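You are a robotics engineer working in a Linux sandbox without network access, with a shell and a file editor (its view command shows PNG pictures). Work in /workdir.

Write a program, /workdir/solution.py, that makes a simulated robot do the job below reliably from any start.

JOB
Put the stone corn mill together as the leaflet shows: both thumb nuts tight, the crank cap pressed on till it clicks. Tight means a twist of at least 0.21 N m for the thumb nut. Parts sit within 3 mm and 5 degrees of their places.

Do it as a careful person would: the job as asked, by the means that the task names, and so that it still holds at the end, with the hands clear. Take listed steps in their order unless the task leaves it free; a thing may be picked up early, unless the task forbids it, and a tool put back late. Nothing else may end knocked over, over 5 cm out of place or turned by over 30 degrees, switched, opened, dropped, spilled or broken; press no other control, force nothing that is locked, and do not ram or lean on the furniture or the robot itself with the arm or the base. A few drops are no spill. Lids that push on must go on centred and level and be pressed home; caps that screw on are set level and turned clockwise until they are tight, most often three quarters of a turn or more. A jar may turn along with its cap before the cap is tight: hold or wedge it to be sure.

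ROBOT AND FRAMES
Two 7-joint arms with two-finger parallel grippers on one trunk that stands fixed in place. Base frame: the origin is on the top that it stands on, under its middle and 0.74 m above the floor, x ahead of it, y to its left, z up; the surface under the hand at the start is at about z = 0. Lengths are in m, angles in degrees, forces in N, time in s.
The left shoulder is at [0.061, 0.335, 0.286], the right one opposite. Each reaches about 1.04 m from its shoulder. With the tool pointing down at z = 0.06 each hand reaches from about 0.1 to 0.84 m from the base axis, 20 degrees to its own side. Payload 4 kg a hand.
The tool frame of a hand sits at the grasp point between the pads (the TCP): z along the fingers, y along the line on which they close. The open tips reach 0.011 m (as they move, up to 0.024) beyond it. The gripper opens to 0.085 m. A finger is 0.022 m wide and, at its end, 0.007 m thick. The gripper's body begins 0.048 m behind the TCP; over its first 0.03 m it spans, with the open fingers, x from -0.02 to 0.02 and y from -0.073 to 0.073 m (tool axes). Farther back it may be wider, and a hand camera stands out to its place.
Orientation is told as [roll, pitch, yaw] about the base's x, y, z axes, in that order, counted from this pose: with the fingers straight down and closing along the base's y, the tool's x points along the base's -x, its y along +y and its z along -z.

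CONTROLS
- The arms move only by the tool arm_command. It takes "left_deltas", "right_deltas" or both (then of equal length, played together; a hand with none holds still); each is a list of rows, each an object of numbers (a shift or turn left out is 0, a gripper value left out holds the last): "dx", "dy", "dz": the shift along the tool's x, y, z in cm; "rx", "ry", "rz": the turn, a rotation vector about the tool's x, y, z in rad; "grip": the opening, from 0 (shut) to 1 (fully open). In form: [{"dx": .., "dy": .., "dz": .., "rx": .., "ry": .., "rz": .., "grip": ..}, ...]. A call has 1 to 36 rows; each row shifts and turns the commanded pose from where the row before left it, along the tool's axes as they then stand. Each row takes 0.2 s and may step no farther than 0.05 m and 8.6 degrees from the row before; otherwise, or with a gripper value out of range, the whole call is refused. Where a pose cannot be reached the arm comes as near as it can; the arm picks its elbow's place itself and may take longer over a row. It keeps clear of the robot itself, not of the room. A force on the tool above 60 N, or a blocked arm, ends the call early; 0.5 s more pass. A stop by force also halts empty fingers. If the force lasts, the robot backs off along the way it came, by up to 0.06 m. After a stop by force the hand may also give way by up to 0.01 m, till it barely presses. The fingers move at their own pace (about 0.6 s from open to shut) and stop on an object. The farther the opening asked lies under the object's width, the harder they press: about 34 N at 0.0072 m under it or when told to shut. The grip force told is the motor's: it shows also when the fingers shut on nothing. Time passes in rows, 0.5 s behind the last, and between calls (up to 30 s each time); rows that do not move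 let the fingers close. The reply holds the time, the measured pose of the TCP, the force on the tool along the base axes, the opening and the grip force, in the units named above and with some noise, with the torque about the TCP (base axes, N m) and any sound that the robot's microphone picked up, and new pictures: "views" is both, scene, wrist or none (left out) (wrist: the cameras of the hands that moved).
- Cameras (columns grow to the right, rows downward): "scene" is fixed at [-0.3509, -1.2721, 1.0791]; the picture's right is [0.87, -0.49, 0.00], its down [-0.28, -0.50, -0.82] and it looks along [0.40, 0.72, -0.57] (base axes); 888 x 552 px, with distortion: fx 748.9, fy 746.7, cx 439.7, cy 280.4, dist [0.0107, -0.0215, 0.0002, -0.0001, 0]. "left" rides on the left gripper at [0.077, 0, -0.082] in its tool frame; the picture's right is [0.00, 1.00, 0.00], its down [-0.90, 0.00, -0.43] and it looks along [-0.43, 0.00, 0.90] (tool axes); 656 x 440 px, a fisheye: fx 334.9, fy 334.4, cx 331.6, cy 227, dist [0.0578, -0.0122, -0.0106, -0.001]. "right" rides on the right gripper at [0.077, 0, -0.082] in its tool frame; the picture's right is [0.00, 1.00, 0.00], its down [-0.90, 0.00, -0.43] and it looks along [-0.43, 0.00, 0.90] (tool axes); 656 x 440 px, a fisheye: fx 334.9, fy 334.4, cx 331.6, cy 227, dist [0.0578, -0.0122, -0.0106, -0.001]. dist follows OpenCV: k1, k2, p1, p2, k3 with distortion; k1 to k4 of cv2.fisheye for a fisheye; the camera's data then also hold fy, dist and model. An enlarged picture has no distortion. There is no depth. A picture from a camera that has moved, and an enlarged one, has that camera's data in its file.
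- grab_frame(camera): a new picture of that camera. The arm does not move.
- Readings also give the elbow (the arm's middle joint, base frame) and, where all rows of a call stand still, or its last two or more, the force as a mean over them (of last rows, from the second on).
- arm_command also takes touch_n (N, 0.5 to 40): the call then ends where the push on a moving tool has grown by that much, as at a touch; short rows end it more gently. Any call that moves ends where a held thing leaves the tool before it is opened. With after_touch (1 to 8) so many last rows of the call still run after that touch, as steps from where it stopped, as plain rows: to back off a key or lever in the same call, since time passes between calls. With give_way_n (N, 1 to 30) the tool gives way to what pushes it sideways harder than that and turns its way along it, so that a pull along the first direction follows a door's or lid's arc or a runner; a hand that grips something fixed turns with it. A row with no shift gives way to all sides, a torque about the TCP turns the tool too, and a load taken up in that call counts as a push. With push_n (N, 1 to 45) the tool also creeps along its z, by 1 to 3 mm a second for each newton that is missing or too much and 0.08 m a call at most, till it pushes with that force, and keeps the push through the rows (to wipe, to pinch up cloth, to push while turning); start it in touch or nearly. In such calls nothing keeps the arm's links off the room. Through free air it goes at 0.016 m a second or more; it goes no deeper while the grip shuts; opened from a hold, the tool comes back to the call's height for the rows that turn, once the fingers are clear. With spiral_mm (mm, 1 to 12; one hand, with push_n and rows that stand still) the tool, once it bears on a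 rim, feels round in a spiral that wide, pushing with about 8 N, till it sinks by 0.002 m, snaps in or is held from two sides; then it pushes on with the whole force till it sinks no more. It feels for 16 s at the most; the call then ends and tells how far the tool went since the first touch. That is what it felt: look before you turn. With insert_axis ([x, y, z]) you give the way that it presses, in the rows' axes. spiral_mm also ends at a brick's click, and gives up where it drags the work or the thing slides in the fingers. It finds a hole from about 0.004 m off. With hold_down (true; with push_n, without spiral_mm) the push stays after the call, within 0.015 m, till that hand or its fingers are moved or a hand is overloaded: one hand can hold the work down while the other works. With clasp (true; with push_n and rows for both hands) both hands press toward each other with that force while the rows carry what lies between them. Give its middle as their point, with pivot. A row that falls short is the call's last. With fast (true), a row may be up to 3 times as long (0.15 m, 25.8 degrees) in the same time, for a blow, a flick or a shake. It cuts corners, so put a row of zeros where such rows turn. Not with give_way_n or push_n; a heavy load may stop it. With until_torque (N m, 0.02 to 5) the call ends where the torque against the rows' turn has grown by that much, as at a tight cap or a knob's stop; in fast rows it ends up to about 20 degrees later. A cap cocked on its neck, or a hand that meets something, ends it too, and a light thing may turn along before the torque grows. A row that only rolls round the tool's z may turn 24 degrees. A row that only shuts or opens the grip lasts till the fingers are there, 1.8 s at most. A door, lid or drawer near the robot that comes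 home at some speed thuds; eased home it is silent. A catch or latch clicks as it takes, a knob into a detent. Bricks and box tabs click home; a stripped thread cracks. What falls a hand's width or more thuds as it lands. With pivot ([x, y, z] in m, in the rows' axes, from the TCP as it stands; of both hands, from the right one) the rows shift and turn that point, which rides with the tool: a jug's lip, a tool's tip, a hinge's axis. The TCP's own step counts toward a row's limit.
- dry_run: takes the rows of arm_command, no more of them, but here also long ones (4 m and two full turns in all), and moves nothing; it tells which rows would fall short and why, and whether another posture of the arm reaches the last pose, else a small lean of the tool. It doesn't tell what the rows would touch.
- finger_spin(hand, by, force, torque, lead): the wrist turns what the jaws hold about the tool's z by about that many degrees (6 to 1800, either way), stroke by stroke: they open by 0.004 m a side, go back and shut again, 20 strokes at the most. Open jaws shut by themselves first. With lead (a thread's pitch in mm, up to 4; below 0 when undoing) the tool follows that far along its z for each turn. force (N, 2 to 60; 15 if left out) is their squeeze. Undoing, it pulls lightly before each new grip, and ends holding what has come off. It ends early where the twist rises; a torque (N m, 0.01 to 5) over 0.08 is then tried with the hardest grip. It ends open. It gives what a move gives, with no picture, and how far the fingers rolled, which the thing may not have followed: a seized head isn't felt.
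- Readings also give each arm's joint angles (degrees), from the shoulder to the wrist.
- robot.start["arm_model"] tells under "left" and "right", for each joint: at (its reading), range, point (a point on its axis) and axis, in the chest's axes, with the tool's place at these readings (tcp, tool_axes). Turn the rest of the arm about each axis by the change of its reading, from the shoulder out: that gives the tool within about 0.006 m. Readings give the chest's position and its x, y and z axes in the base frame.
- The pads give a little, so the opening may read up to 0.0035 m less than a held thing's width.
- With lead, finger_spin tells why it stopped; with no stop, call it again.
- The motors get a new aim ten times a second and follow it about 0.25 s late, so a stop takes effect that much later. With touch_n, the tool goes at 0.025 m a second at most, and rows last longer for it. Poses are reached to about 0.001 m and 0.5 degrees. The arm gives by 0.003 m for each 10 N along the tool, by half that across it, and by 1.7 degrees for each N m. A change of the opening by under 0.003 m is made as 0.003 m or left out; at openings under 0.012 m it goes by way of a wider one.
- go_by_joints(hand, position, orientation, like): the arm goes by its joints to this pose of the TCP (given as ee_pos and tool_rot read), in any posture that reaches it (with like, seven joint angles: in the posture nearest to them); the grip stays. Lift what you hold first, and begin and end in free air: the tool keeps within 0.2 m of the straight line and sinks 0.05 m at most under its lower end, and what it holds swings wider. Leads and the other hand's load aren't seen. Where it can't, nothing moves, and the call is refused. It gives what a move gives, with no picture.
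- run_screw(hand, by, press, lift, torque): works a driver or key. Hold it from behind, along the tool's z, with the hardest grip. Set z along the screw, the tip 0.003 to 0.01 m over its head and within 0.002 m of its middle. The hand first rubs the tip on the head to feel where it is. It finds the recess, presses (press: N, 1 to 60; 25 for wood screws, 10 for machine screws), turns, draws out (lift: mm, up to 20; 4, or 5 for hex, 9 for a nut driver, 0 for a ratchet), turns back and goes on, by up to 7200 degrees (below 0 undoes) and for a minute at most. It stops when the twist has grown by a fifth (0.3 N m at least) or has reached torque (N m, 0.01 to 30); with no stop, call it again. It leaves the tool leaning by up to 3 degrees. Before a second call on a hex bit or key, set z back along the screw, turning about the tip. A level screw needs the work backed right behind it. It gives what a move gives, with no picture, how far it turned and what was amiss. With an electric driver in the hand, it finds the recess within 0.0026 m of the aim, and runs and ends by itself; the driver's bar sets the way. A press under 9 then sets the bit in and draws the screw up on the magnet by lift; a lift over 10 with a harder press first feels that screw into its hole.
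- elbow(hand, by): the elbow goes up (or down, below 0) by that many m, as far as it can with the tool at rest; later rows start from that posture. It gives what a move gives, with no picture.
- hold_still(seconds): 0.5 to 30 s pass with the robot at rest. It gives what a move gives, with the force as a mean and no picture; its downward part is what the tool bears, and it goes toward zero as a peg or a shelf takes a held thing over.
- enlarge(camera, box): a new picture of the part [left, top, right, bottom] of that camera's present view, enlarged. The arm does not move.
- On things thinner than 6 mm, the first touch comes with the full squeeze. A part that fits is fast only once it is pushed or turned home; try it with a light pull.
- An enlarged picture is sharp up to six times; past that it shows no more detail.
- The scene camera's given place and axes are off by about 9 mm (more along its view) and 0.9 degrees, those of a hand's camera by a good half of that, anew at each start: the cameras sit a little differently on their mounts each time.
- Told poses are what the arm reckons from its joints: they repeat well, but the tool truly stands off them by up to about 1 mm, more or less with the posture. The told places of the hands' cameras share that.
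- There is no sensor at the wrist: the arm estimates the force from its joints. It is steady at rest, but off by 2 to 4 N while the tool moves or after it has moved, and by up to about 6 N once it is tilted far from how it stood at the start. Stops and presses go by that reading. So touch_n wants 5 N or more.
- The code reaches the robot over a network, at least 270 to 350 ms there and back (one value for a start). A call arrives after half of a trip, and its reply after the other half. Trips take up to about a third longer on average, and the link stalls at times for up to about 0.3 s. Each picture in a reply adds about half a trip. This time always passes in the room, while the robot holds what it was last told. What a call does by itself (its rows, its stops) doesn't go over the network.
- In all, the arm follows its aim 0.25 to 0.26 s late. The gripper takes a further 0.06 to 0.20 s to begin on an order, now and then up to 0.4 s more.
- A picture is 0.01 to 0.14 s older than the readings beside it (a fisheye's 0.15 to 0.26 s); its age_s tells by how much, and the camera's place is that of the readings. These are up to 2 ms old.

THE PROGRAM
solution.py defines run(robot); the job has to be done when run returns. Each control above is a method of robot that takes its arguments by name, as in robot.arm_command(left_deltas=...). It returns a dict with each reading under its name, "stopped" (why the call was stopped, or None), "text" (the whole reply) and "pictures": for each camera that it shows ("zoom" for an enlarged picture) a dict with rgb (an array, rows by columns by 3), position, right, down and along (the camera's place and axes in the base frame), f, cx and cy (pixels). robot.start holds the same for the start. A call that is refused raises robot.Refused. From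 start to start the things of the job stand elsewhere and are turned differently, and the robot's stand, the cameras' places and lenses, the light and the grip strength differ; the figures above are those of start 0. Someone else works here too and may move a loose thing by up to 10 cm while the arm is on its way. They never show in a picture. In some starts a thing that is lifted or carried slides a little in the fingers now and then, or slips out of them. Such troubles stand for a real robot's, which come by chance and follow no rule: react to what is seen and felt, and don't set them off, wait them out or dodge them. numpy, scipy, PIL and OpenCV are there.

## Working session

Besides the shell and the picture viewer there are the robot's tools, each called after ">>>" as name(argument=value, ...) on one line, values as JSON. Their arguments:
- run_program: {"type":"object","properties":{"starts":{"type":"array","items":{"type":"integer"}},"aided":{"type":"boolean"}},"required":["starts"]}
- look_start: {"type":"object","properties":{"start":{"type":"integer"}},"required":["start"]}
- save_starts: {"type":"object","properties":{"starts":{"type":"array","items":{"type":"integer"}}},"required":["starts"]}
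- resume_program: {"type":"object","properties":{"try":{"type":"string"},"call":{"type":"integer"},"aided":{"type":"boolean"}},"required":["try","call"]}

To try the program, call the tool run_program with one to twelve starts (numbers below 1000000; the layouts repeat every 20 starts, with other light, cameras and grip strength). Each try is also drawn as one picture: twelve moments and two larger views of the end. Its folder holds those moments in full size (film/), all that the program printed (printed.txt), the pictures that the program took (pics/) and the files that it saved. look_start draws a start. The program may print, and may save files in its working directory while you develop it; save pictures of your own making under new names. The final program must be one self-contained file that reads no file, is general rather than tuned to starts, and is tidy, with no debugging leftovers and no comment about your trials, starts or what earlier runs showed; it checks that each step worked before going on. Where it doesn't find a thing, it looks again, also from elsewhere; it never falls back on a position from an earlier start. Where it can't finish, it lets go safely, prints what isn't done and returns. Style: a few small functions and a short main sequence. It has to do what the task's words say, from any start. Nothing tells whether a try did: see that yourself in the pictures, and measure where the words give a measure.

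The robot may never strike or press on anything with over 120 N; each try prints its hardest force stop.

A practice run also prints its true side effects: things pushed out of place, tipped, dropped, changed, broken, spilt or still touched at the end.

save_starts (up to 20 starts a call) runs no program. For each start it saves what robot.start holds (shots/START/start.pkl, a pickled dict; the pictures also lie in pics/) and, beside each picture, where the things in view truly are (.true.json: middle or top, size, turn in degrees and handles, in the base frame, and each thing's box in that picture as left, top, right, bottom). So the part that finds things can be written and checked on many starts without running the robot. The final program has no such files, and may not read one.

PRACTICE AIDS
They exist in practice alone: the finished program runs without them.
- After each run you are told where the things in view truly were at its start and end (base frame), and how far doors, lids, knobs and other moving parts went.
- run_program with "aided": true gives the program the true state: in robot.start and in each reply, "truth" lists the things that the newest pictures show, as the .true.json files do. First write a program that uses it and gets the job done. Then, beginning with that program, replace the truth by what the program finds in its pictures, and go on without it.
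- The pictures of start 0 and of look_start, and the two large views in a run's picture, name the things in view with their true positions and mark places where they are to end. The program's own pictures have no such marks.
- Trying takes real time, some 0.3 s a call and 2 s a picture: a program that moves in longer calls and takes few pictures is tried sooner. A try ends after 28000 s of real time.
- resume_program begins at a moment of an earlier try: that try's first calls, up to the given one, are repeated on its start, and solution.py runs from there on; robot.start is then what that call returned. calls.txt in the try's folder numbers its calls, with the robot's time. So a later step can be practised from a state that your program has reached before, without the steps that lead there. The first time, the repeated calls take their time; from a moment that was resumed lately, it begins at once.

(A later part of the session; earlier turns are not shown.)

```bash
cd /workdir && ls && cat build.sh final.sh && wc -l src/*.py && cat src/f_job.py
```

```text
__pycache__
base.py
build.sh
cal0.py
cal1.py
cam0_left.npy
cam0_right.npy
cam1_left_cam.npy
cam1_left_tcp.npy
cam1_right_cam.npy
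cam1_right_tcp.npy
dev.py
dims.py
dims2.py
dims3.py
ex1.py
ex2.py
ex3.py
ex4.py
final.sh
final_v1.py
fk.py
hough.py
hough2.py
k0.py
lg.sh
m1.py
m2.py
m3.py
m4.py
m5.py
m6.py
m7.py
m8.py
mt0.pkl
pics
runs
sheet.py
shots
slips.sh
solution.py
src
src_bak1
src_bak2
st1.py
st2.py
st3.py
start0
sv.py
t1.py
t10.py
t10b.py
t11.py
t12.py
t13.py
t14.py
t15.py
t16.py
t17.py
t2.py
t3.py
t4.py
t5.py
t6.py
t7.py
t8.py
t8b.py
t9.py
v
v0.py
#!/bin/bash
# build.sh [main.py] : development build
cat src/[a-h]_*.py src/y_debug.py $1 > solution.py
python3 -m py_compile solution.py
#!/bin/bash
# final.sh : build without the development aids
cat src/[a-h]_*.py | grep -v '^ *note(' > solution.py
python3 -m py_compile solution.py && python3 -m pyflakes solution.py 2>/dev/null; wc -l solution.py
  154 src/a_geom.py
   92 src/b_shapes.py
  131 src/c_vision.py
   63 src/c_xsurvey.py
  144 src/d_hand.py
  114 src/e_plan.py
  376 src/f_job.py
   85 src/y_debug.py
 1159 total


# ------------------------------------------------------------------ looking round

def find_foot(views):
    return Survey(views).find(PLATE, (RED, PLATE[0]), [(upright((0, 0, BOARD), yaw), 1) for yaw in range(-20, 21, 5)])


def park(bench, hand):
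    """Take a hand out of the way, with the elbow up."""
    rest = tool((0.40, hand.sign * 0.40 - 0.08 + 0.5 * bench.mill[1, 3], 0.34), 0)
    if norm((hand.pose - rest)[:3, 3]) > 0.01:
        bench.travel(hand, rest)
    if abs(hand.read('joint angles')[2]) > 25:
        hand.swing(rest)


def take_turn(bench, hand):
    """Make room for one hand to work."""
    for other in bench.hands:
        if other is not hand or abs(hand.read('joint angles')[2]) > 45:
            park(bench, other)


def calibrate(bench, hand):
    """Find the foot exactly, and the camera's true place on the hand, from views all round the foot."""
    take_turn(bench, hand)
    bench.travel(hand, tool(apply(bench.mill, (0, 0, 0.24)), 0))
    views = [hand.look()]
    hand.mill = find_foot(views)
    if hand.mill is None:
        raise Trouble('the foot is not where it seemed to be')
    for y, turn in ((None, 0), (-STUD, 0), (0, -80), (STUD, 0), (0, 80)):
        if y is not None:
            at = apply(hand.mill, (0, y * hand.sign / 1000, 0.165))
            bench.travel(hand, tool(at, bearing(at - hand.shoulder) + turn))
            views += [hand.look([solid], hand.mill, 0.012) for solid in FOOT if solid.at[1] * y * hand.sign >= 0]
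        mount, mill = hand.mount, hand.mill
        values, quality = fit(FOOT, views, lambda v, view: inv(view.tool @ mount @ frame(v[:3], v[3:6]))
                              @ mill @ upright((*v[6:8], 0), v[8]), [0.005] * 3 + [0.6] * 3 + [0.01, 0.01, 3], 0.015)
        hand.mount, hand.mill = mount @ frame(values[:3], values[3:6]), mill @ upright((*values[6:8], 0), values[8])
        note('calibrate', quality, values[:3] * 1000, values[3:6], hand.mill[:3, 3] * 1000, heading(hand.mill))
    if quality < 0.3:
        raise Trouble('the foot was not recognised')
    bench.mill = hand.mill


def set_up(bench):
    """Find the foot, from elsewhere if need be, and get to know both cameras."""
    for x in (0.36, 0.28, 0.46):
        for hand in bench.hands[::-1]:
            hand.swing(tool((x, 0.3 * hand.sign - 0.03, 0.34), 0))
        bench.mill = find_foot([hand.look() for hand in bench.hands])
        if bench.mill is not None:
            break
    else:
        raise Trouble('the mill foot was not found')
    for hand in bench.hands[::-1]:
        bench.parts[1].pose = bench.mill @ frame((*np.array(HOLDER) / 1000, 0))
        calibrate(bench, hand)


def survey(bench):
    """Look over the whole board for the loose parts, and again from elsewhere if one is missing."""
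    for x, height in ((-0.01, 0.28), (-0.07, 0.24), (0.06, 0.32)):
        views = []
        for hand in sorted(bench.hands, key=lambda hand: hand.sign * hand.pose[1, 3]):
            take_turn(bench, hand)
            hand.set_fingers(0.085)
            for y in (0.04, 0.19, 0.34):
                bench.travel(hand, tool(apply(bench.mill, (x, hand.sign * y, height)), 0))
                views.append(hand.look())
        bench.identify(views)
        if all(part.pose is not None for part in bench.parts):
            return


def locate(hand, shape, pose, turns=(0,), reach=0.008):
    """The exact pose of a thing that stands near that pose, perhaps turned, or None."""
    guesses = [pose @ upright((0, 0, 0), turn) for turn in turns]
    found, quality = refine(shape, hand.look(shape, pose, reach + 0.004), guesses, pose,
                            [reach, reach, 1e-6, 1e-3, 1e-3, 12], reach)
    note('locate', quality, (found - pose)[:2, 3] * 1000, wrap(heading(found) - heading(pose)))
    return found if quality > 0.3 else None


def seated(hand, part, seat):
    """The part's pose if the camera shows it down on its seat, or None."""
    droop = frame(turn=(0, PLAY * (part.name == 'crank'), 0))
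    guesses = [seat @ upright((0, 0, 0), turn) @ droop for turn in part.turns]
    found, quality = refine(part.shape, hand.look(part.shape, guesses[0], 0.008), guesses, seat,
                            [0.002, 0.002, 0.002, 1, 1, 3], 0.005)
    off = (found - seat)[:3, 3]
    note('seated', quality, (inv(hand.mill) @ found)[:3, 3] * 1000 - np.array(part.seat) * (0, 1, 1), turn_of(inv(guesses[0]) @ found))
    return found if quality > 0.35 and abs(off[2]) < 0.003 and norm(off[:2]) < 0.005 else None


# ------------------------------------------------------------------ handling

class Load:
    """A part in a hand."""

    def __init__(self, bench, part, grip, hand, hold):
        """Look at the part closely and close the fingers on it."""
        self.bench, self.part, self.hand = bench, part, hand
        self.width, self.wobble = grip.width / 1000, grip.wobble
        take_turn(bench, hand)
        hand.set_fingers(self.width + 2 * GAPE)
        tall = max(skin(part.shape)[:, 2].max(), 0.038)
        bench.travel(hand, raised(part.pose @ hold, 0.03 + tall - grip.at[2] / 1000))
        pose = locate(hand, part.shape, part.pose, part.turns)
        if pose is None:
            raise Trouble(f'the {part.name} is not where it was')
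        part.pose = pose
        hand.go(raised(pose @ hold, hand.pose[2, 3] - (pose @ hold)[2, 3]))
        if hand.move(pose @ hold, touch_n=10):
            raise Trouble(f'something is in the way of the fingers at the {part.name}')
        hand.set_fingers(0)
        self.grasped = self.held = inv(hand.pose) @ pose  # the part in the tool's frame, at first and at present
        self.held[1, 3] = inv(hold)[1, 3]
        self.check()
        bench.load = self

    @property
    def pose(self):
        return self.hand.pose @ self.held

    def above(self, place):
        return self.pose[2, 3] - place[2, 3]

    def check(self):
        if abs(self.hand.read('width') - self.width + 0.0005) > min(0.004, self.width * 0.6):
            raise Trouble(f'the {self.part.name} is not in the fingers')

    def inspect(self):
        """See how the part sits in the fingers, as it may have slid in them; False if that cannot be made out."""
        self.check()
        hand, shape, pose = self.hand, self.part.shape, self.hand.pose @ self.grasped
        pads = hand.pose @ frame((0, 0, tip(self.width) - 0.005))
        spare = apply(pose, skin(shape))[:, 2].max() - pads[2, 3]
        shifts = list(product(np.arange(0, max(spare, 0.006), 0.005), self.wobble, self.wobble))
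        guesses = [pads @ frame(turn=(droop, 0, 0)) @ inv(pads) @ raised(pose, -slide) @ upright((0, 0, 0), turn)
                   for slide, droop, turn in shifts]
        found, quality = refine(shape, hand.look(shape, pose, 0.012), guesses, pads,
                                [0.001, 0.0005, 0.0015, max(1, *self.wobble), 4, 3], 0.005,
                                [0.04 * any(shift) + 4 * shift[0] for shift in shifts])
        note('in hand', quality, (inv(pads) @ found @ inv(pose) @ pads)[:3, 3] * 1000, turn_of(inv(pads) @ found @ inv(pose) @ pads))
        if quality > 0.25:
            self.held = inv(hand.pose) @ found
        return quality > 0.25

    def carry(self, place):
        self.hand.go(raised(self.hand.aim, 0.045 if self.part.name == 'spindle' else 0.02), step=0.01)
        self.bench.travel(self.hand, place @ inv(self.held), self)

    def line_up(self, place):
        self.hand.go(raised(place, self.above(place)) @ inv(self.held))

    def sink(self, place):
        """Straight down, until it touches."""
        self.hand.move(raised(self.hand.aim, -self.above(place) - 0.03), step=0.003, touch_n=7)
        note('above', self.above(place) * 1000)
        self.check()

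    def release(self, place, rise):
        self.hand.set_fingers(self.width + 2 * GAPE)
        self.part.pose, self.bench.load = place, None
        self.hand.move(raised(self.hand.pose, rise))

    def put_down(self, place):
        self.carry(raised(place, 0.1 if self.part.name == 'spindle' else 0.03))
        self.inspect()
        self.line_up(place)
        self.sink(place)
        self.release(place, 0.05)


def fetch(bench, part):
    """Take a part in its proper grip, after moving it into the open if need be; returns it and its seat."""
    twins = [twin for twin in bench.parts if twin.name == part.name and not twin.home and twin.pose is not None]
    if not twins:
        raise Trouble(f'the {part.name} was not found')
    for _ in range(3):
        for twin in twins:
            part.pose, twin.pose = twin.pose, part.pose
            plan = bench.choose(part, part.grip, lambda hand: seats(part, hand.mill))
            if plan:
                return Load(bench, part, part.grip, *plan[:2]), plan[2]
        places, grip, twins = bench.free_places(part), part.spare or part.grip, [part]
        plan = bench.choose(part, grip, lambda hand: places)
        if plan is None:
            break
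        Load(bench, part, grip, *plan[:2]).put_down(plan[2])
    raise Trouble(f'there is no way to take the {part.name}')


# ------------------------------------------------------------------ the job

def twist(hand, goal):
    """Turn what the fingers hold and let go; returns the twist (N m) that it took in the end."""
    stopped = hand.follow([hand.aim] + hand.line(hand.aim, goal, 0.01), until_torque=HARD)
    holding = hand.read('moment')[2]
    hand.set_fingers(0.036)
    note('twist', holding, hand.read('moment')[2])
    return HARD if 'torque' in stopped else holding - hand.read('moment')[2]


def tighten(load, seat):
    """Run a nut down its stud in half turns, then go on in short strokes until it is tight."""
    hand, middle = load.hand, bearing(seat[:3, 3] - load.hand.shoulder)

    def holding(gap, turn):
        return seat @ upright((0, 0, max(gap, 0)), middle + turn - heading(seat @ inv(load.held))) @ inv(load.held)

    gap, down, best = load.above(seat), False, 0
    load.bench.load = None  # once on the thread it cannot be put back
    for stroke in range(45):
        start = wrap(heading(hand.pose) - middle)
        end = start - 45 if down else -90
        torque = twist(hand, holding(gap - PITCH * (start - end) / 360, end))
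        gap -= PITCH * (start - wrap(heading(hand.pose) - middle)) / 360
        note('stroke', gap * 1000, torque)
        best = max(best, torque * down)
        if best > TIGHT + 0.05:
            return
        down = down or gap < -0.0005 or (gap < 0.002 and torque > TIGHT)
        hand.go(holding(gap, 90 - 9 * (stroke % 4) * down))  # the grip falls on other ribs each time
        hand.set_fingers(0)
        load.check()
    if best < TIGHT:
        raise Trouble('the thumb nut does not get tight')


def press_home(hand):
    """Press on the cap, harder and harder, until it clicks."""
    for force in (16, 24, 32):
        hand.send([{}] * 8, push_n=force)
        if set(hand.sounds) - {'thud'}:
            return
    raise Trouble('the cap did not click')


def way_on(bench, hand, part, seat):
    """The seat, lined up with the spindle for the parts that fit it closely."""
    spindle = seats(bench.parts[1], hand.mill)[0]
    if part.name in ('crank', 'cap'):
        hand.go(hand.aim @ frame((0, 0.03, 0)))  # the part would hide the spindle's head
        shape, turns = (HEAD, bench.parts[1].turns) if part.name == 'crank' else (HEAD[1:], (0,))
        head = locate(hand, shape, spindle, turns, 0.005)
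        spindle = seat if head is None else head
    elif part.name != 'lower stone':
        return seat
    return upright((*spindle[:2, 3], seat[2, 3]), heading(seat) + wrap(heading(spindle) - heading(seat), 90) * bool(part.yaws))


def slide_on(load, seat, hover):
    """Slide a part down as far as it goes; where it catches, look again and feel for the way."""
    hand, part = load.hand, load.part
    rest = 0.0105 if part.name == 'thumb nut' else 0.003
    for attempt in range(4):
        if not load.inspect():
            raise Trouble(f'the {part.name} has shifted in the fingers')
        way = way_on(load.bench, hand, part, seat)
        load.line_up(way)
        load.sink(way)
        if load.above(seat) > rest:
            load.inspect()
        if load.above(seat) > rest and attempt and part.name != 'hopper':  # that would turn in its grip
            hand.send([{}], push_n=10, spiral_mm=4, insert_axis=(-hand.pose[2, :3]).tolist())
            load.sink(way)
        if load.above(seat) <= rest:
            return
        hand.move(raised(hand.pose, -load.above(hover)), step=0.005)
    raise Trouble(f'the {part.name} does not go down')


def fit_part(bench, part):
    """One step of the leaflet."""
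    load, seat = fetch(bench, part)
    hand, hover = load.hand, raised(seat, part.entry / 1000 + 0.03)
    load.carry(hover)
    hand.sounds.clear()
    slide_on(load, seat, hover)
    if part.name == 'thumb nut':
        tighten(load, seat)
    if part.name == 'cap':
        press_home(hand)
    part.home, bench.load = True, None
    if part.name in ('lower stone', 'crank', 'cap'):
        hand.move(raised(seat, load.above(seat)) @ inv(load.held))
    load.release(seat, -load.above(hover))
    if seated(hand, part, seat) is None:
        raise Trouble(f'the {part.name} does not show on its seat')


def point_crank(bench, crank):
    """Turn the crank, and the spindle with it, until it points as the leaflet shows."""
    plan = bench.choose(crank, crank.grip, lambda hand: seats(crank, hand.mill))
    if plan is None:
        raise Trouble('the crank is out of reach')
    hand, hold, seat = plan
    take_turn(bench, hand)
    for _ in range(3):
        hand.set_fingers(crank.grip.width / 1000 + 2 * GAPE)
        bench.travel(hand, raised(seat @ hold, 0.055))
        pose = seated(hand, crank, seat)
        if pose is None:
            raise Trouble('the crank does not show on its seat')
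        off = wrap(heading(seat) - heading(pose))
        if abs(off) < 2 or hand.move(seat @ hold, touch_n=10):
            return
        hand.set_fingers(0)
        hand.move(*[seat @ upright((0, 0, 0), turn) @ hold for turn in (off + np.sign(off) * PLAY, off)])


def let_go(bench):
    """Put back what a hand still holds, open the fingers and draw them clear."""
    load = bench.load
    if load:
        load.hand.send([{}] * 4)
        load.width = load.hand.read('width')
        if load.width > 0.001:
            load.put_down(load.part.pose)
    bench.load = None
    for hand in bench.hands:
        hand.set_fingers(hand.read('width') + 2 * GAPE)
        hand.move(raised(hand.pose, max(0.28 - hand.pose[2, 3], 0)))


def recover(bench, part):
    """After a mishap: see whether the part is on its seat, and else look over the board afresh."""
    let_go(bench)
    was_home, part.home = part.home, False
    for hand in bench.hands:
        seat = seats(part, hand.mill)[0]
        if norm((hand.pose - seat)[:2, 3]) < 0.07:
            hand.set_fingers(0.085)
            hand.go(raised(hand.pose, 0.25 - hand.pose[2, 3]))
            part.home = seated(hand, part, seat) is not None and (was_home or part.name not in ('thumb nut', 'cap'))
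            part.pose = seat
    if not part.home:
        survey(bench)


def persist(bench, part):
    """Do a step, and set about it anew after a mishap."""
    for attempt in range(5):
        try:
            if attempt:
                recover(bench, part)
            if not part.home:
                fit_part(bench, part)
            return
        except Trouble as trouble:
            print(trouble)
    raise Trouble(f'gave up on the {part.name}')


def run(robot):
    bench = Bench(robot)
    try:
        set_up(bench)
        survey(bench)
        for part in bench.parts:
            persist(bench, part)
        point_crank(bench, bench.parts[-2])
    except (Trouble, robot.Refused) as trouble:
        print(trouble)
    try:
        let_go(bench)
        for hand in bench.hands if bench.mill is not None else []:
            park(bench, hand)
    except (Trouble, robot.Refused) as trouble:
        print(trouble)
    undone = [part.name for part in bench.parts if not part.home]
    print('not fitted: ' + ', '.join(undone) if undone else 'the mill is assembled')
```

```bash
cd /workdir && cat src/a_geom.py src/b_shapes.py src/c_vision.py
```

```text
"""Assemble the stone corn mill in the leaflet's order, guided by the hand cameras.

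Poses are 4x4 matrices in the base frame (m, degrees); shapes are written in mm.
"""
from dataclasses import dataclass
from itertools import product

import cv2
import numpy as np
from numpy.linalg import inv, norm
from scipy.spatial.transform import Rotation


class Trouble(Exception):
    """A step did not work out."""


# ------------------------------------------------------------------ geometry

def frame(at=(0, 0, 0), turn=(0, 0, 0)):
    """Pose from a place and a rotation vector in degrees."""
    pose = np.eye(4)
    pose[:3, :3] = cv2.Rodrigues(np.radians(np.array(turn, float)))[0]
    pose[:3, 3] = at
    return pose


def upright(at, yaw=0.0):
    return frame(at, (0, 0, yaw))


def tool(at, facing, tilt=0.0):
    """Fingers down, camera on the side `facing`, wrist leaning that way by `tilt`."""
    return upright(at, facing) @ frame(turn=(0, tilt, 0)) @ np.diag([1.0, -1, -1, 1])


def apply(pose, points):
    return np.asarray(points) @ pose[:3, :3].T + pose[:3, 3]


def raised(pose, by):
    return frame((0, 0, by)) @ pose


def turn_of(pose):
    return Rotation.from_matrix(pose[:3, :3]).as_rotvec(degrees=True)


def bearing(vector):
    return np.degrees(np.arctan2(vector[1], vector[0]))


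def heading(pose):
    return bearing(pose[:3, 0])


def lean(pose):
    """Angle between a part's axis and the vertical."""
    return np.degrees(np.arccos(np.clip(pose[2, 2], -1, 1)))


def wrap(angle, period=360):
    return (angle + period / 2) % period - period / 2


def inside(polygon, u, v):
    hit = np.zeros(u.shape, bool)
    for (a, b), (c, d) in zip(polygon, np.roll(polygon, 1, 0)):
        if b != d:
            hit ^= ((b > v) != (d > v)) & (u < a + (c - a) * (v - b) / (d - b))
    return hit


def segment(start, end):
    """Points along a straight edge, and its direction at each."""
    start, end = np.array(start), np.array(end)
    length = norm(end - start)
    points = np.linspace(start, end, int(6 + min(length, 0.06) * 400))[1:-1]
    return points, np.tile((end - start) / length, (len(points), 1))


class Lathe:
    """A solid of revolution, given by its (radius, height) profile."""

    def __init__(self, *profile, at=(0, 0)):
        self.profile, self.at = np.array(profile) / 1000, np.array([*at, 0]) / 1000

    def holds(self, points):
        return inside(self.profile, norm((points - self.at)[..., :2], axis=-1), points[..., 2])

    def discs(self):
        return self.at + self.profile[:, 1:] * (0, 0, 1), self.profile[:, 0]

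    def skin(self):
        a = np.radians(np.arange(0, 360, 30))
        return np.vstack([self.at + np.stack([r * np.cos(a), r * np.sin(a), z + 0 * a], 1) for r, z in self.profile])

    def edges(self, eye):
        towards = eye - self.at
        for (r, z), (next_r, next_z) in zip(self.profile, np.roll(self.profile, -1, 0)):
            if r > 0:
                a = np.linspace(0, 2 * np.pi, int(20 + r * 1500), endpoint=False)
                yield (self.at + np.stack([r * np.cos(a), r * np.sin(a), z + 0 * a], 1),
                       np.stack([-np.sin(a), np.cos(a), 0 * a], 1))
            if r == next_r and next_z > z and 0 < r < norm(towards[:2]):
                half = np.degrees(np.arccos(r / norm(towards[:2])))
                for side in (half, -half):
                    rim = upright(self.at, bearing(towards) + side)
                    yield segment(*apply(rim, [(r, 0, z), (r, 0, next_z)]))


class Block:
    """An upright box between two corners."""

    def __init__(self, low, high):
        self.low, self.high = np.array(low) / 1000, np.array(high) / 1000

    def holds(self, points):
        return ((points > self.low) & (points < self.high)).all(-1)

    def grid(self, spacing):
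        counts = np.ceil((self.high - self.low) / spacing).astype(int) + 1
        return np.stack(np.meshgrid(*map(np.linspace, self.low, self.high, counts)), -1).reshape(-1, 3)

    def discs(self):
        points = self.grid(0.012)
        return points, np.full(len(points), 0.001)

    def skin(self):
        points = self.grid((0.014, 0.014, 0.04))
        return points[((points == self.low) | (points == self.high)).any(1)]

    def edges(self, eye):
        (x0, y0, z0), (x1, y1, z1) = self.low, self.high
        corners = [(x0, y0), (x1, y0), (x1, y1), (x0, y1)]
        for a, b in zip(corners, corners[1:] + corners[:1]):
            yield segment((*a, z1), (*b, z1))
            if z1 - z0 > 0.01:
                yield segment((*a, z0), (*a, z1))


def hidden(shape, points, eye):
    """Which of the points the shape hides from the eye."""
    rays = (eye - points) / norm(eye - points, axis=1, keepdims=True)
    samples = points[:, None] + rays[:, None] * np.geomspace(0.0006, 0.1, 50)[:, None]
    return np.any([solid.holds(samples).any(1) for solid in shape], 0)


def outline(shape, eye):
    """The shape's edge points that the eye sees, and their directions."""
    points, along = map(np.vstack, zip(*[edge for solid in shape for edge in solid.edges(eye)]))
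    seen = ~hidden(shape, points, eye)
    return points[seen], along[seen]


# ------------------------------------------------------------------ the mill

BOARD = 0.012  # height of the parts board
STUD = 96  # from the mill's axis to each stud
PITCH = 0.00125  # of the studs' thread
TIGHT, HARD = 0.21, 0.5  # N m: what a thumb nut needs, and the most that it is given
HOLDER = (110, 165)  # the board's socket for the spindle, from the foot
DARK, BRASS, RED = 2, 3, 4  # a survey's channels, after the two for edges

PLATE = [Block((-75, -115, 17), (75, 115, 18))]
FOOT = [Lathe((6.2, 18), (22, 18), (22, 53.4), (21.4, 54), (8.2, 54), (6.2, 52))] + [
    Lathe((0, 18), (11, 18), (11, 74), (4, 74), (4, 130.4), (3, 132), (0, 132), at=(0, y)) for y in (STUD, -STUD)]
FIXTURES = [Lathe((0, 0), (r, 0), (r, top), at=at) for at, r, top in (
    [(HOLDER, 11, 35), ((30, 165), 8, 20), ((-130, -160), 6, 16), ((-130, -210), 6, 16)]  # on the board
    + [((-120, -495), 35, 62), ((-100, -585), 35, 62), ((0, 0), 75, 16), ((0, 60), 80, 16), ((0, -60), 80, 16)]
    + [((240 + 0.5 * z, y), 50, z) for z in (50, 120, 190, 255) for y in range(-330, 331, 60)])]  # the leaflet
ROBOT = np.array([(0.06, 0.33, 0.055, 0.4), (0.06, -0.33, 0.055, 0.4), (0, 0, 0.07, 0.4)])
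ROOM = (0.34, 0.49)  # how far from the foot the wrist may go, for the walls
PLAY = 4.5  # how far the crank can droop or turn on the spindle's square
GAPE = 0.006  # room on each side of a part when the fingers come or go
PAN = [Lathe((23.5, 0), (73, 0), (76, 29.5), (74.5, 29.5), (71.5, 2), (25.5, 2), (25.5, 13.5), (23.5, 13.5))]
SPINDLE = [Lathe((0, 0), (6, 0), (6, 144), (0, 144)), Block((-3.85, -3.85, 144), (3.85, 3.85, 158.8)),
           Lathe((0, 159), (3, 159), (3, 167.8), (1.8, 169), (0, 169))]
HEAD = [Lathe((0, 132), (6, 132), (6, 144), (0, 144))] + SPINDLE[1:]
LOWER = [Lathe((6.5, 0), (50, 0), (50, 19.4), (12.8, 20), (12.6, 34), (7.5, 34), (6.5, 33))]
UPPER = [Lathe((14.5, 0), (50, 0), (50, 20.3), (26, 21.2), (26, 34.4), (25.4, 35), (15.5, 35), (14.5, 34))]
WORM = [Lathe((6.55, 0), (9.4, 0), (9, 58), (7.55, 58), (6.55, 57))]
SLEEVE = [Lathe((4.5, 0), (10, 0), (10, 35.8), (5.5, 36), (4.5, 35))]
HOPPER = [Lathe((13, 0), (16, 0), (16, 7), (58, 33.7), (58, 46), (55, 46), (55, 35), (13, 8))] + [
    solid for s in (1, -1) for solid in (
        Lathe((5, 0), (13.6, 0), (13.6, 5.6), (5.6, 5.6), (5, 4.4), at=(s * STUD, 0)),
        Block((min(s * 16, s * 86), -11, 0), (max(s * 16, s * 86), 11, 4)))]
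NUT = [Lathe((4.35, 0), (9.5, 0), (9.5, 4), (13.5, 5), (13.5, 16), (13, 17), (4.35, 17))]
CRANK = [Lathe((0, 0), (12, 0), (12, 11.6), (0, 12)), Block((-4.3, -4.3, 11), (4.3, 4.3, 12)),
         Block((9, -8, 0), (90, 8, 8)), Lathe((0, 8), (12.6, 12), (12.6, 41), (0, 44), at=(81, 0))]
CAP = [Lathe((0, 0), (11, 0), (11, 14.2), (0, 16))]


@dataclass
class Grip:
    """Where a part may be gripped (mm, in its own frame)."""
    at: tuple  # how far down the fingertips reach
    width: float
    tilts: tuple = (0, 10, 20, 30, 40)
    facings: tuple = tuple(range(0, 360, 15))
    wobble: tuple = (0,)  # how far the part may tip or turn in this grip

    def pose(self, facing, tilt):
        sine = np.sin(np.radians(tilt))
        at = np.array(self.at) / 1000 + (0, 0, 0.011 * (1 - abs(sine)) * abs(sine))
        return tool(at, facing, tilt) @ frame((-0.011 * sine, 0, -tip(self.width / 1000)))


@dataclass(eq=False)
class Part:
    name: str
    shape: list
    tint: tuple  # its colour, and where that shows
    seat: tuple  # where its base belongs (mm, in the foot's frame)
    entry: float  # how far above the seat it may meet what it goes on to (mm)
    grip: Grip
    spare: Grip = None  # for moving it to where the proper grip is possible
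    yaws: tuple = ()  # its headings on the seat; none if it is round
    turns: tuple = (0,)  # how far off its heading may be before a close look
    pose: np.ndarray = None
    home: bool = False


def parts():
    """The parts in the leaflet's order.

    Those on the spindle take up their play on the side away from the crank, which offsets its droop.
    """
    return [
        Part('pan', PAN, (), (0, 0, 18), 36, Grip((0, 0, 4), 52, (0, 10))),
        Part('spindle', SPINDLE, (), (0, 0, 18), 70, Grip((0, 0, 106), 10, (0,)),
             yaws=(0, 90, 180, 270), turns=tuple(range(-40, 50, 10))),
        Part('lower stone', LOWER, (), (2.3, 0, 54), 133, Grip((0, 0, 23.5), 25.5, (30, 35))),
        Part('upper stone', UPPER, (BRASS, Lathe((20, 35))), (0.8, 0, 74.5), 112.5, Grip((0, 0, 23.5), 52, (30, 35))),
        Part('worm', WORM, (DARK, Lathe((2, 58))), (1, 0, 88), 99, Grip((0, 0, 37), 23, (0,)), Grip((0, 0, 30), 23)),
        *[Part('sleeve', SLEEVE, (DARK, Lathe((6, 30))), (0, y, 74), 58, Grip((0, 0, 16), 20)) for y in (STUD, -STUD)],
        Part('hopper', HOPPER, (), (0, 0, 110), 77, Grip((0, 56.5, 36.5), 4, (0,), (0, 180), (0, 3, -3)),
             yaws=(90, 270), turns=(0, 3, -3)),
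        *[Part('thumb nut', NUT, (BRASS, Lathe((11, 12))), (0, y, 115.5), 16.5, Grip((0, 0, 6), 27, (0,)), Grip((0, 0, 4), 27))
          for y in (STUD, -STUD)],
        Part('crank', CRANK, (RED, Lathe((8, 12))), (1.5, 0, 162), 25, Grip((0, 0, 1.5), 24, (0,), (0, 180)),
             Grip((81, 0, 16), 26), yaws=(180,), turns=(0, 3, -3, 6, -6, 9, -9, 12, -12)),
        Part('cap', CAP, (DARK, Lathe((6, 12))), (1.7, 0, 177), 10, Grip((0, 0, 3), 22, (0,)), Grip((0, 0, 3), 22))]


SEARCH_ORDER = ('upper stone', 'pan', 'hopper', 'lower stone', 'crank', 'thumb nut', 'sleeve', 'worm', 'cap')

# ------------------------------------------------------------------ vision

MOUNT = frame((0.077, 0, -0.082), (0, -25.5, 0)) @ upright((0, 0, 0), 90)  # camera in the tool's frame


def sample(image, pixels):
    u, v = np.moveaxis(pixels.astype('f4'), -1, 0)
    return cv2.remap(image, u, v, cv2.INTER_LINEAR)


class View:
    """A picture from a hand's camera, with the tool's pose when it was taken."""

    def __init__(self, picture, tool_pose, mount=MOUNT, fingers=()):
        self.lens, self.tool, self.mount, self.fingers = picture, tool_pose, mount, fingers
        self.rgb = picture['rgb'].astype('f4')

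    def pixels(self, points):
        """Where points, given in the camera's frame, lie in the picture."""
        lens, (x, y, z) = self.lens, np.moveaxis(points, -1, 0)
        scale = 1 / np.maximum(z, 1e-6)
        if lens.get('model') == 'fisheye':
            r = np.hypot(x, y) + 1e-12
            angle = np.arctan2(r, z)
            scale = angle * np.polyval([*lens['dist'][::-1], 1], angle ** 2) / r
        return np.stack([lens['f'] * x * scale + lens['cx'],
                         lens.get('fy', lens['f']) * y * scale + lens['cy']], -1)

    def clear(self):
        """1 where the picture is not taken up by the fingers."""
        mask = np.ones(self.rgb.shape[:2], 'u1')
        for solid in self.fingers:
            cv2.fillConvexPoly(mask, cv2.convexHull(self.pixels(apply(inv(self.mount), solid.skin())).astype('i4')), 0)
        return cv2.erode(mask, np.ones((13, 13)), borderValue=0).astype('f4')

    def trace(self, shape, pose):
        """The visible edge points of a shape at that pose in the camera's frame, their pixels and normals."""
        points, along = outline(shape, inv(pose)[:3, 3])
        pixels = self.pixels(apply(pose, points))
        tangents = self.pixels(apply(pose, points + 1e-4 * along)) - pixels
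        normals = tangents[:, ::-1] * (-1, 1) / (norm(tangents, axis=1, keepdims=True) + 1e-12)
        seen = ((pixels > 3) & (pixels < np.array(self.rgb.shape[1::-1]) - 4)).all(1)
        if self.fingers:
            seen &= ~hidden(self.fingers, apply(MOUNT @ pose, points), MOUNT[:3, 3])
        return points[seen], pixels[seen], normals[seen]

    def snap(self, pixels, normals, reach):
        """How far along each normal the best edge lies, and how clear it is (0 to 1)."""
        image = cv2.GaussianBlur(self.rgb, (0, 0), max(0.8, reach / 10))
        steps = np.linspace(-reach, reach, 25)
        lines = pixels[:, None] + steps[:, None] * normals[:, None]
        profile = sum(sample(image, lines + k * normals[:, None, ::-1] * (1, -1)) for k in (-2, 0, 2)) / 3
        slope = norm(profile[:, 2:] - profile[:, :-2], axis=2) * 6 / min(reach, 10)
        before, here, after = slope[:, :-2], slope[:, 1:-1], slope[:, 2:]
        peaks = here * (here >= before) * (here >= after)
        best = np.arange(len(pixels)), np.argmax(peaks * np.exp(-3 * (steps[2:-2] / reach) ** 2), 1)
        between = 0.5 * (before - after)[best] / np.minimum((before - 2 * here + after)[best], -1e-6)
        return steps[2 + best[1]] + np.clip(between, -1, 1) * reach / 12, peaks[best] ** 2 / (peaks[best] ** 2 + 9)

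    def best_shift(self, pixels, normals, reach):
        """The shift of an outline, up to `reach` pixels, that lays it best on the picture's edges."""
        step = max(1.0, reach / 20)
        field = edge_field(self.rgb, step)
        shifts = np.mgrid[-20:21, -20:21].reshape(2, -1).T * reach / 20
        found = sample(field, pixels + shifts[:, None])
        return shifts[np.argmax((found * doubled(normals)).sum((1, 2)))]


def doubled(directions):
    """Directions at twice their angle, so that opposite ones agree."""
    x, y = np.moveaxis(directions, -1, 0)
    return np.stack([x * x - y * y, 2 * x * y], -1)


def edge_field(rgb, blur):
    """The doubled direction across the edge at each pixel; clear edges have length 1."""
    image = cv2.GaussianBlur(rgb, (0, 0), max(0.8, blur / 2))
    slope = np.stack(np.gradient(image, axis=(1, 0)), -1) * max(1, blur / 2)
    return cv2.GaussianBlur(doubled(slope).sum(2) / ((slope ** 2).sum((2, 3))[..., None] + 16), (0, 0), blur / 1.5)


def fit(shape, views, place, slack, reach):
    """Lay the shape's edges on those in the views.

    place(values, view) is the shape's pose in that view's camera, `slack` tells how far from
    zero each value may lie, and `reach` (m) how far off the outline may be at first.
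    Returns the values and the share of the outline that was found.
    """
    slack, values = np.array(slack, float), np.zeros(len(slack))
    for round_, window in enumerate((0, 14, 10, 7, 5, 4, 3, 3)):
        rows, misses, weights = [], [], []
        for view in views:
            pose = place(values, view)
            points, pixels, normals = view.trace(shape, pose)
            if len(points) < 10:
                continue
            per_m = view.lens['f'] / norm(apply(pose, points), axis=1).mean()
            if round_ == 0:
                miss, weight = normals @ view.best_shift(pixels, normals, reach * per_m), np.ones(len(points))
            else:
                miss, weight = view.snap(pixels, normals, np.clip(window * per_m / 8000, 3, window))
            nudged = [view.pixels(apply(place(values + d, view), points)) for d in np.diag(slack / 100)]
            rows.append(((np.array(nudged) - pixels) * normals).sum(2).T * 100)
            misses.append(miss)
            weights.append(weight)
        if not rows:
            return values, 0.0
        rows, misses, weights = map(np.concatenate, (rows, misses, weights))
        step, left = np.zeros(len(slack)), misses
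        for _ in range(5):
            trust = weights / (1 + (left / (window / 3 or 1e3)) ** 2) ** 2 / 20
            step = np.linalg.solve(rows.T * trust @ rows + np.eye(len(slack)),
                                   rows.T * trust @ misses - values / slack)
            left = misses - rows @ step
        values += step * slack
    return values, float(np.mean(weights * (abs(left) < 1.3)))


def refine(shape, view, guesses, axes, slack, reach, handicaps=0):
    """The pose near one of the guesses that fits the view best, and how well it does.

    `slack` is for shifts along and turns about `axes`; unlikely guesses are given handicaps.
    """
    def moved(guess, values):
        return axes @ frame(values[:3], values[3:]) @ inv(axes) @ guess

    fits = [fit(shape, [view], lambda v, view: inv(view.tool @ view.mount) @ moved(guess, v), slack, reach)
            for guess in guesses]
    best = np.argmax(np.array([quality for _, quality in fits]) - handicaps)
    return moved(guesses[best], fits[best][0]), fits[best][1]
```

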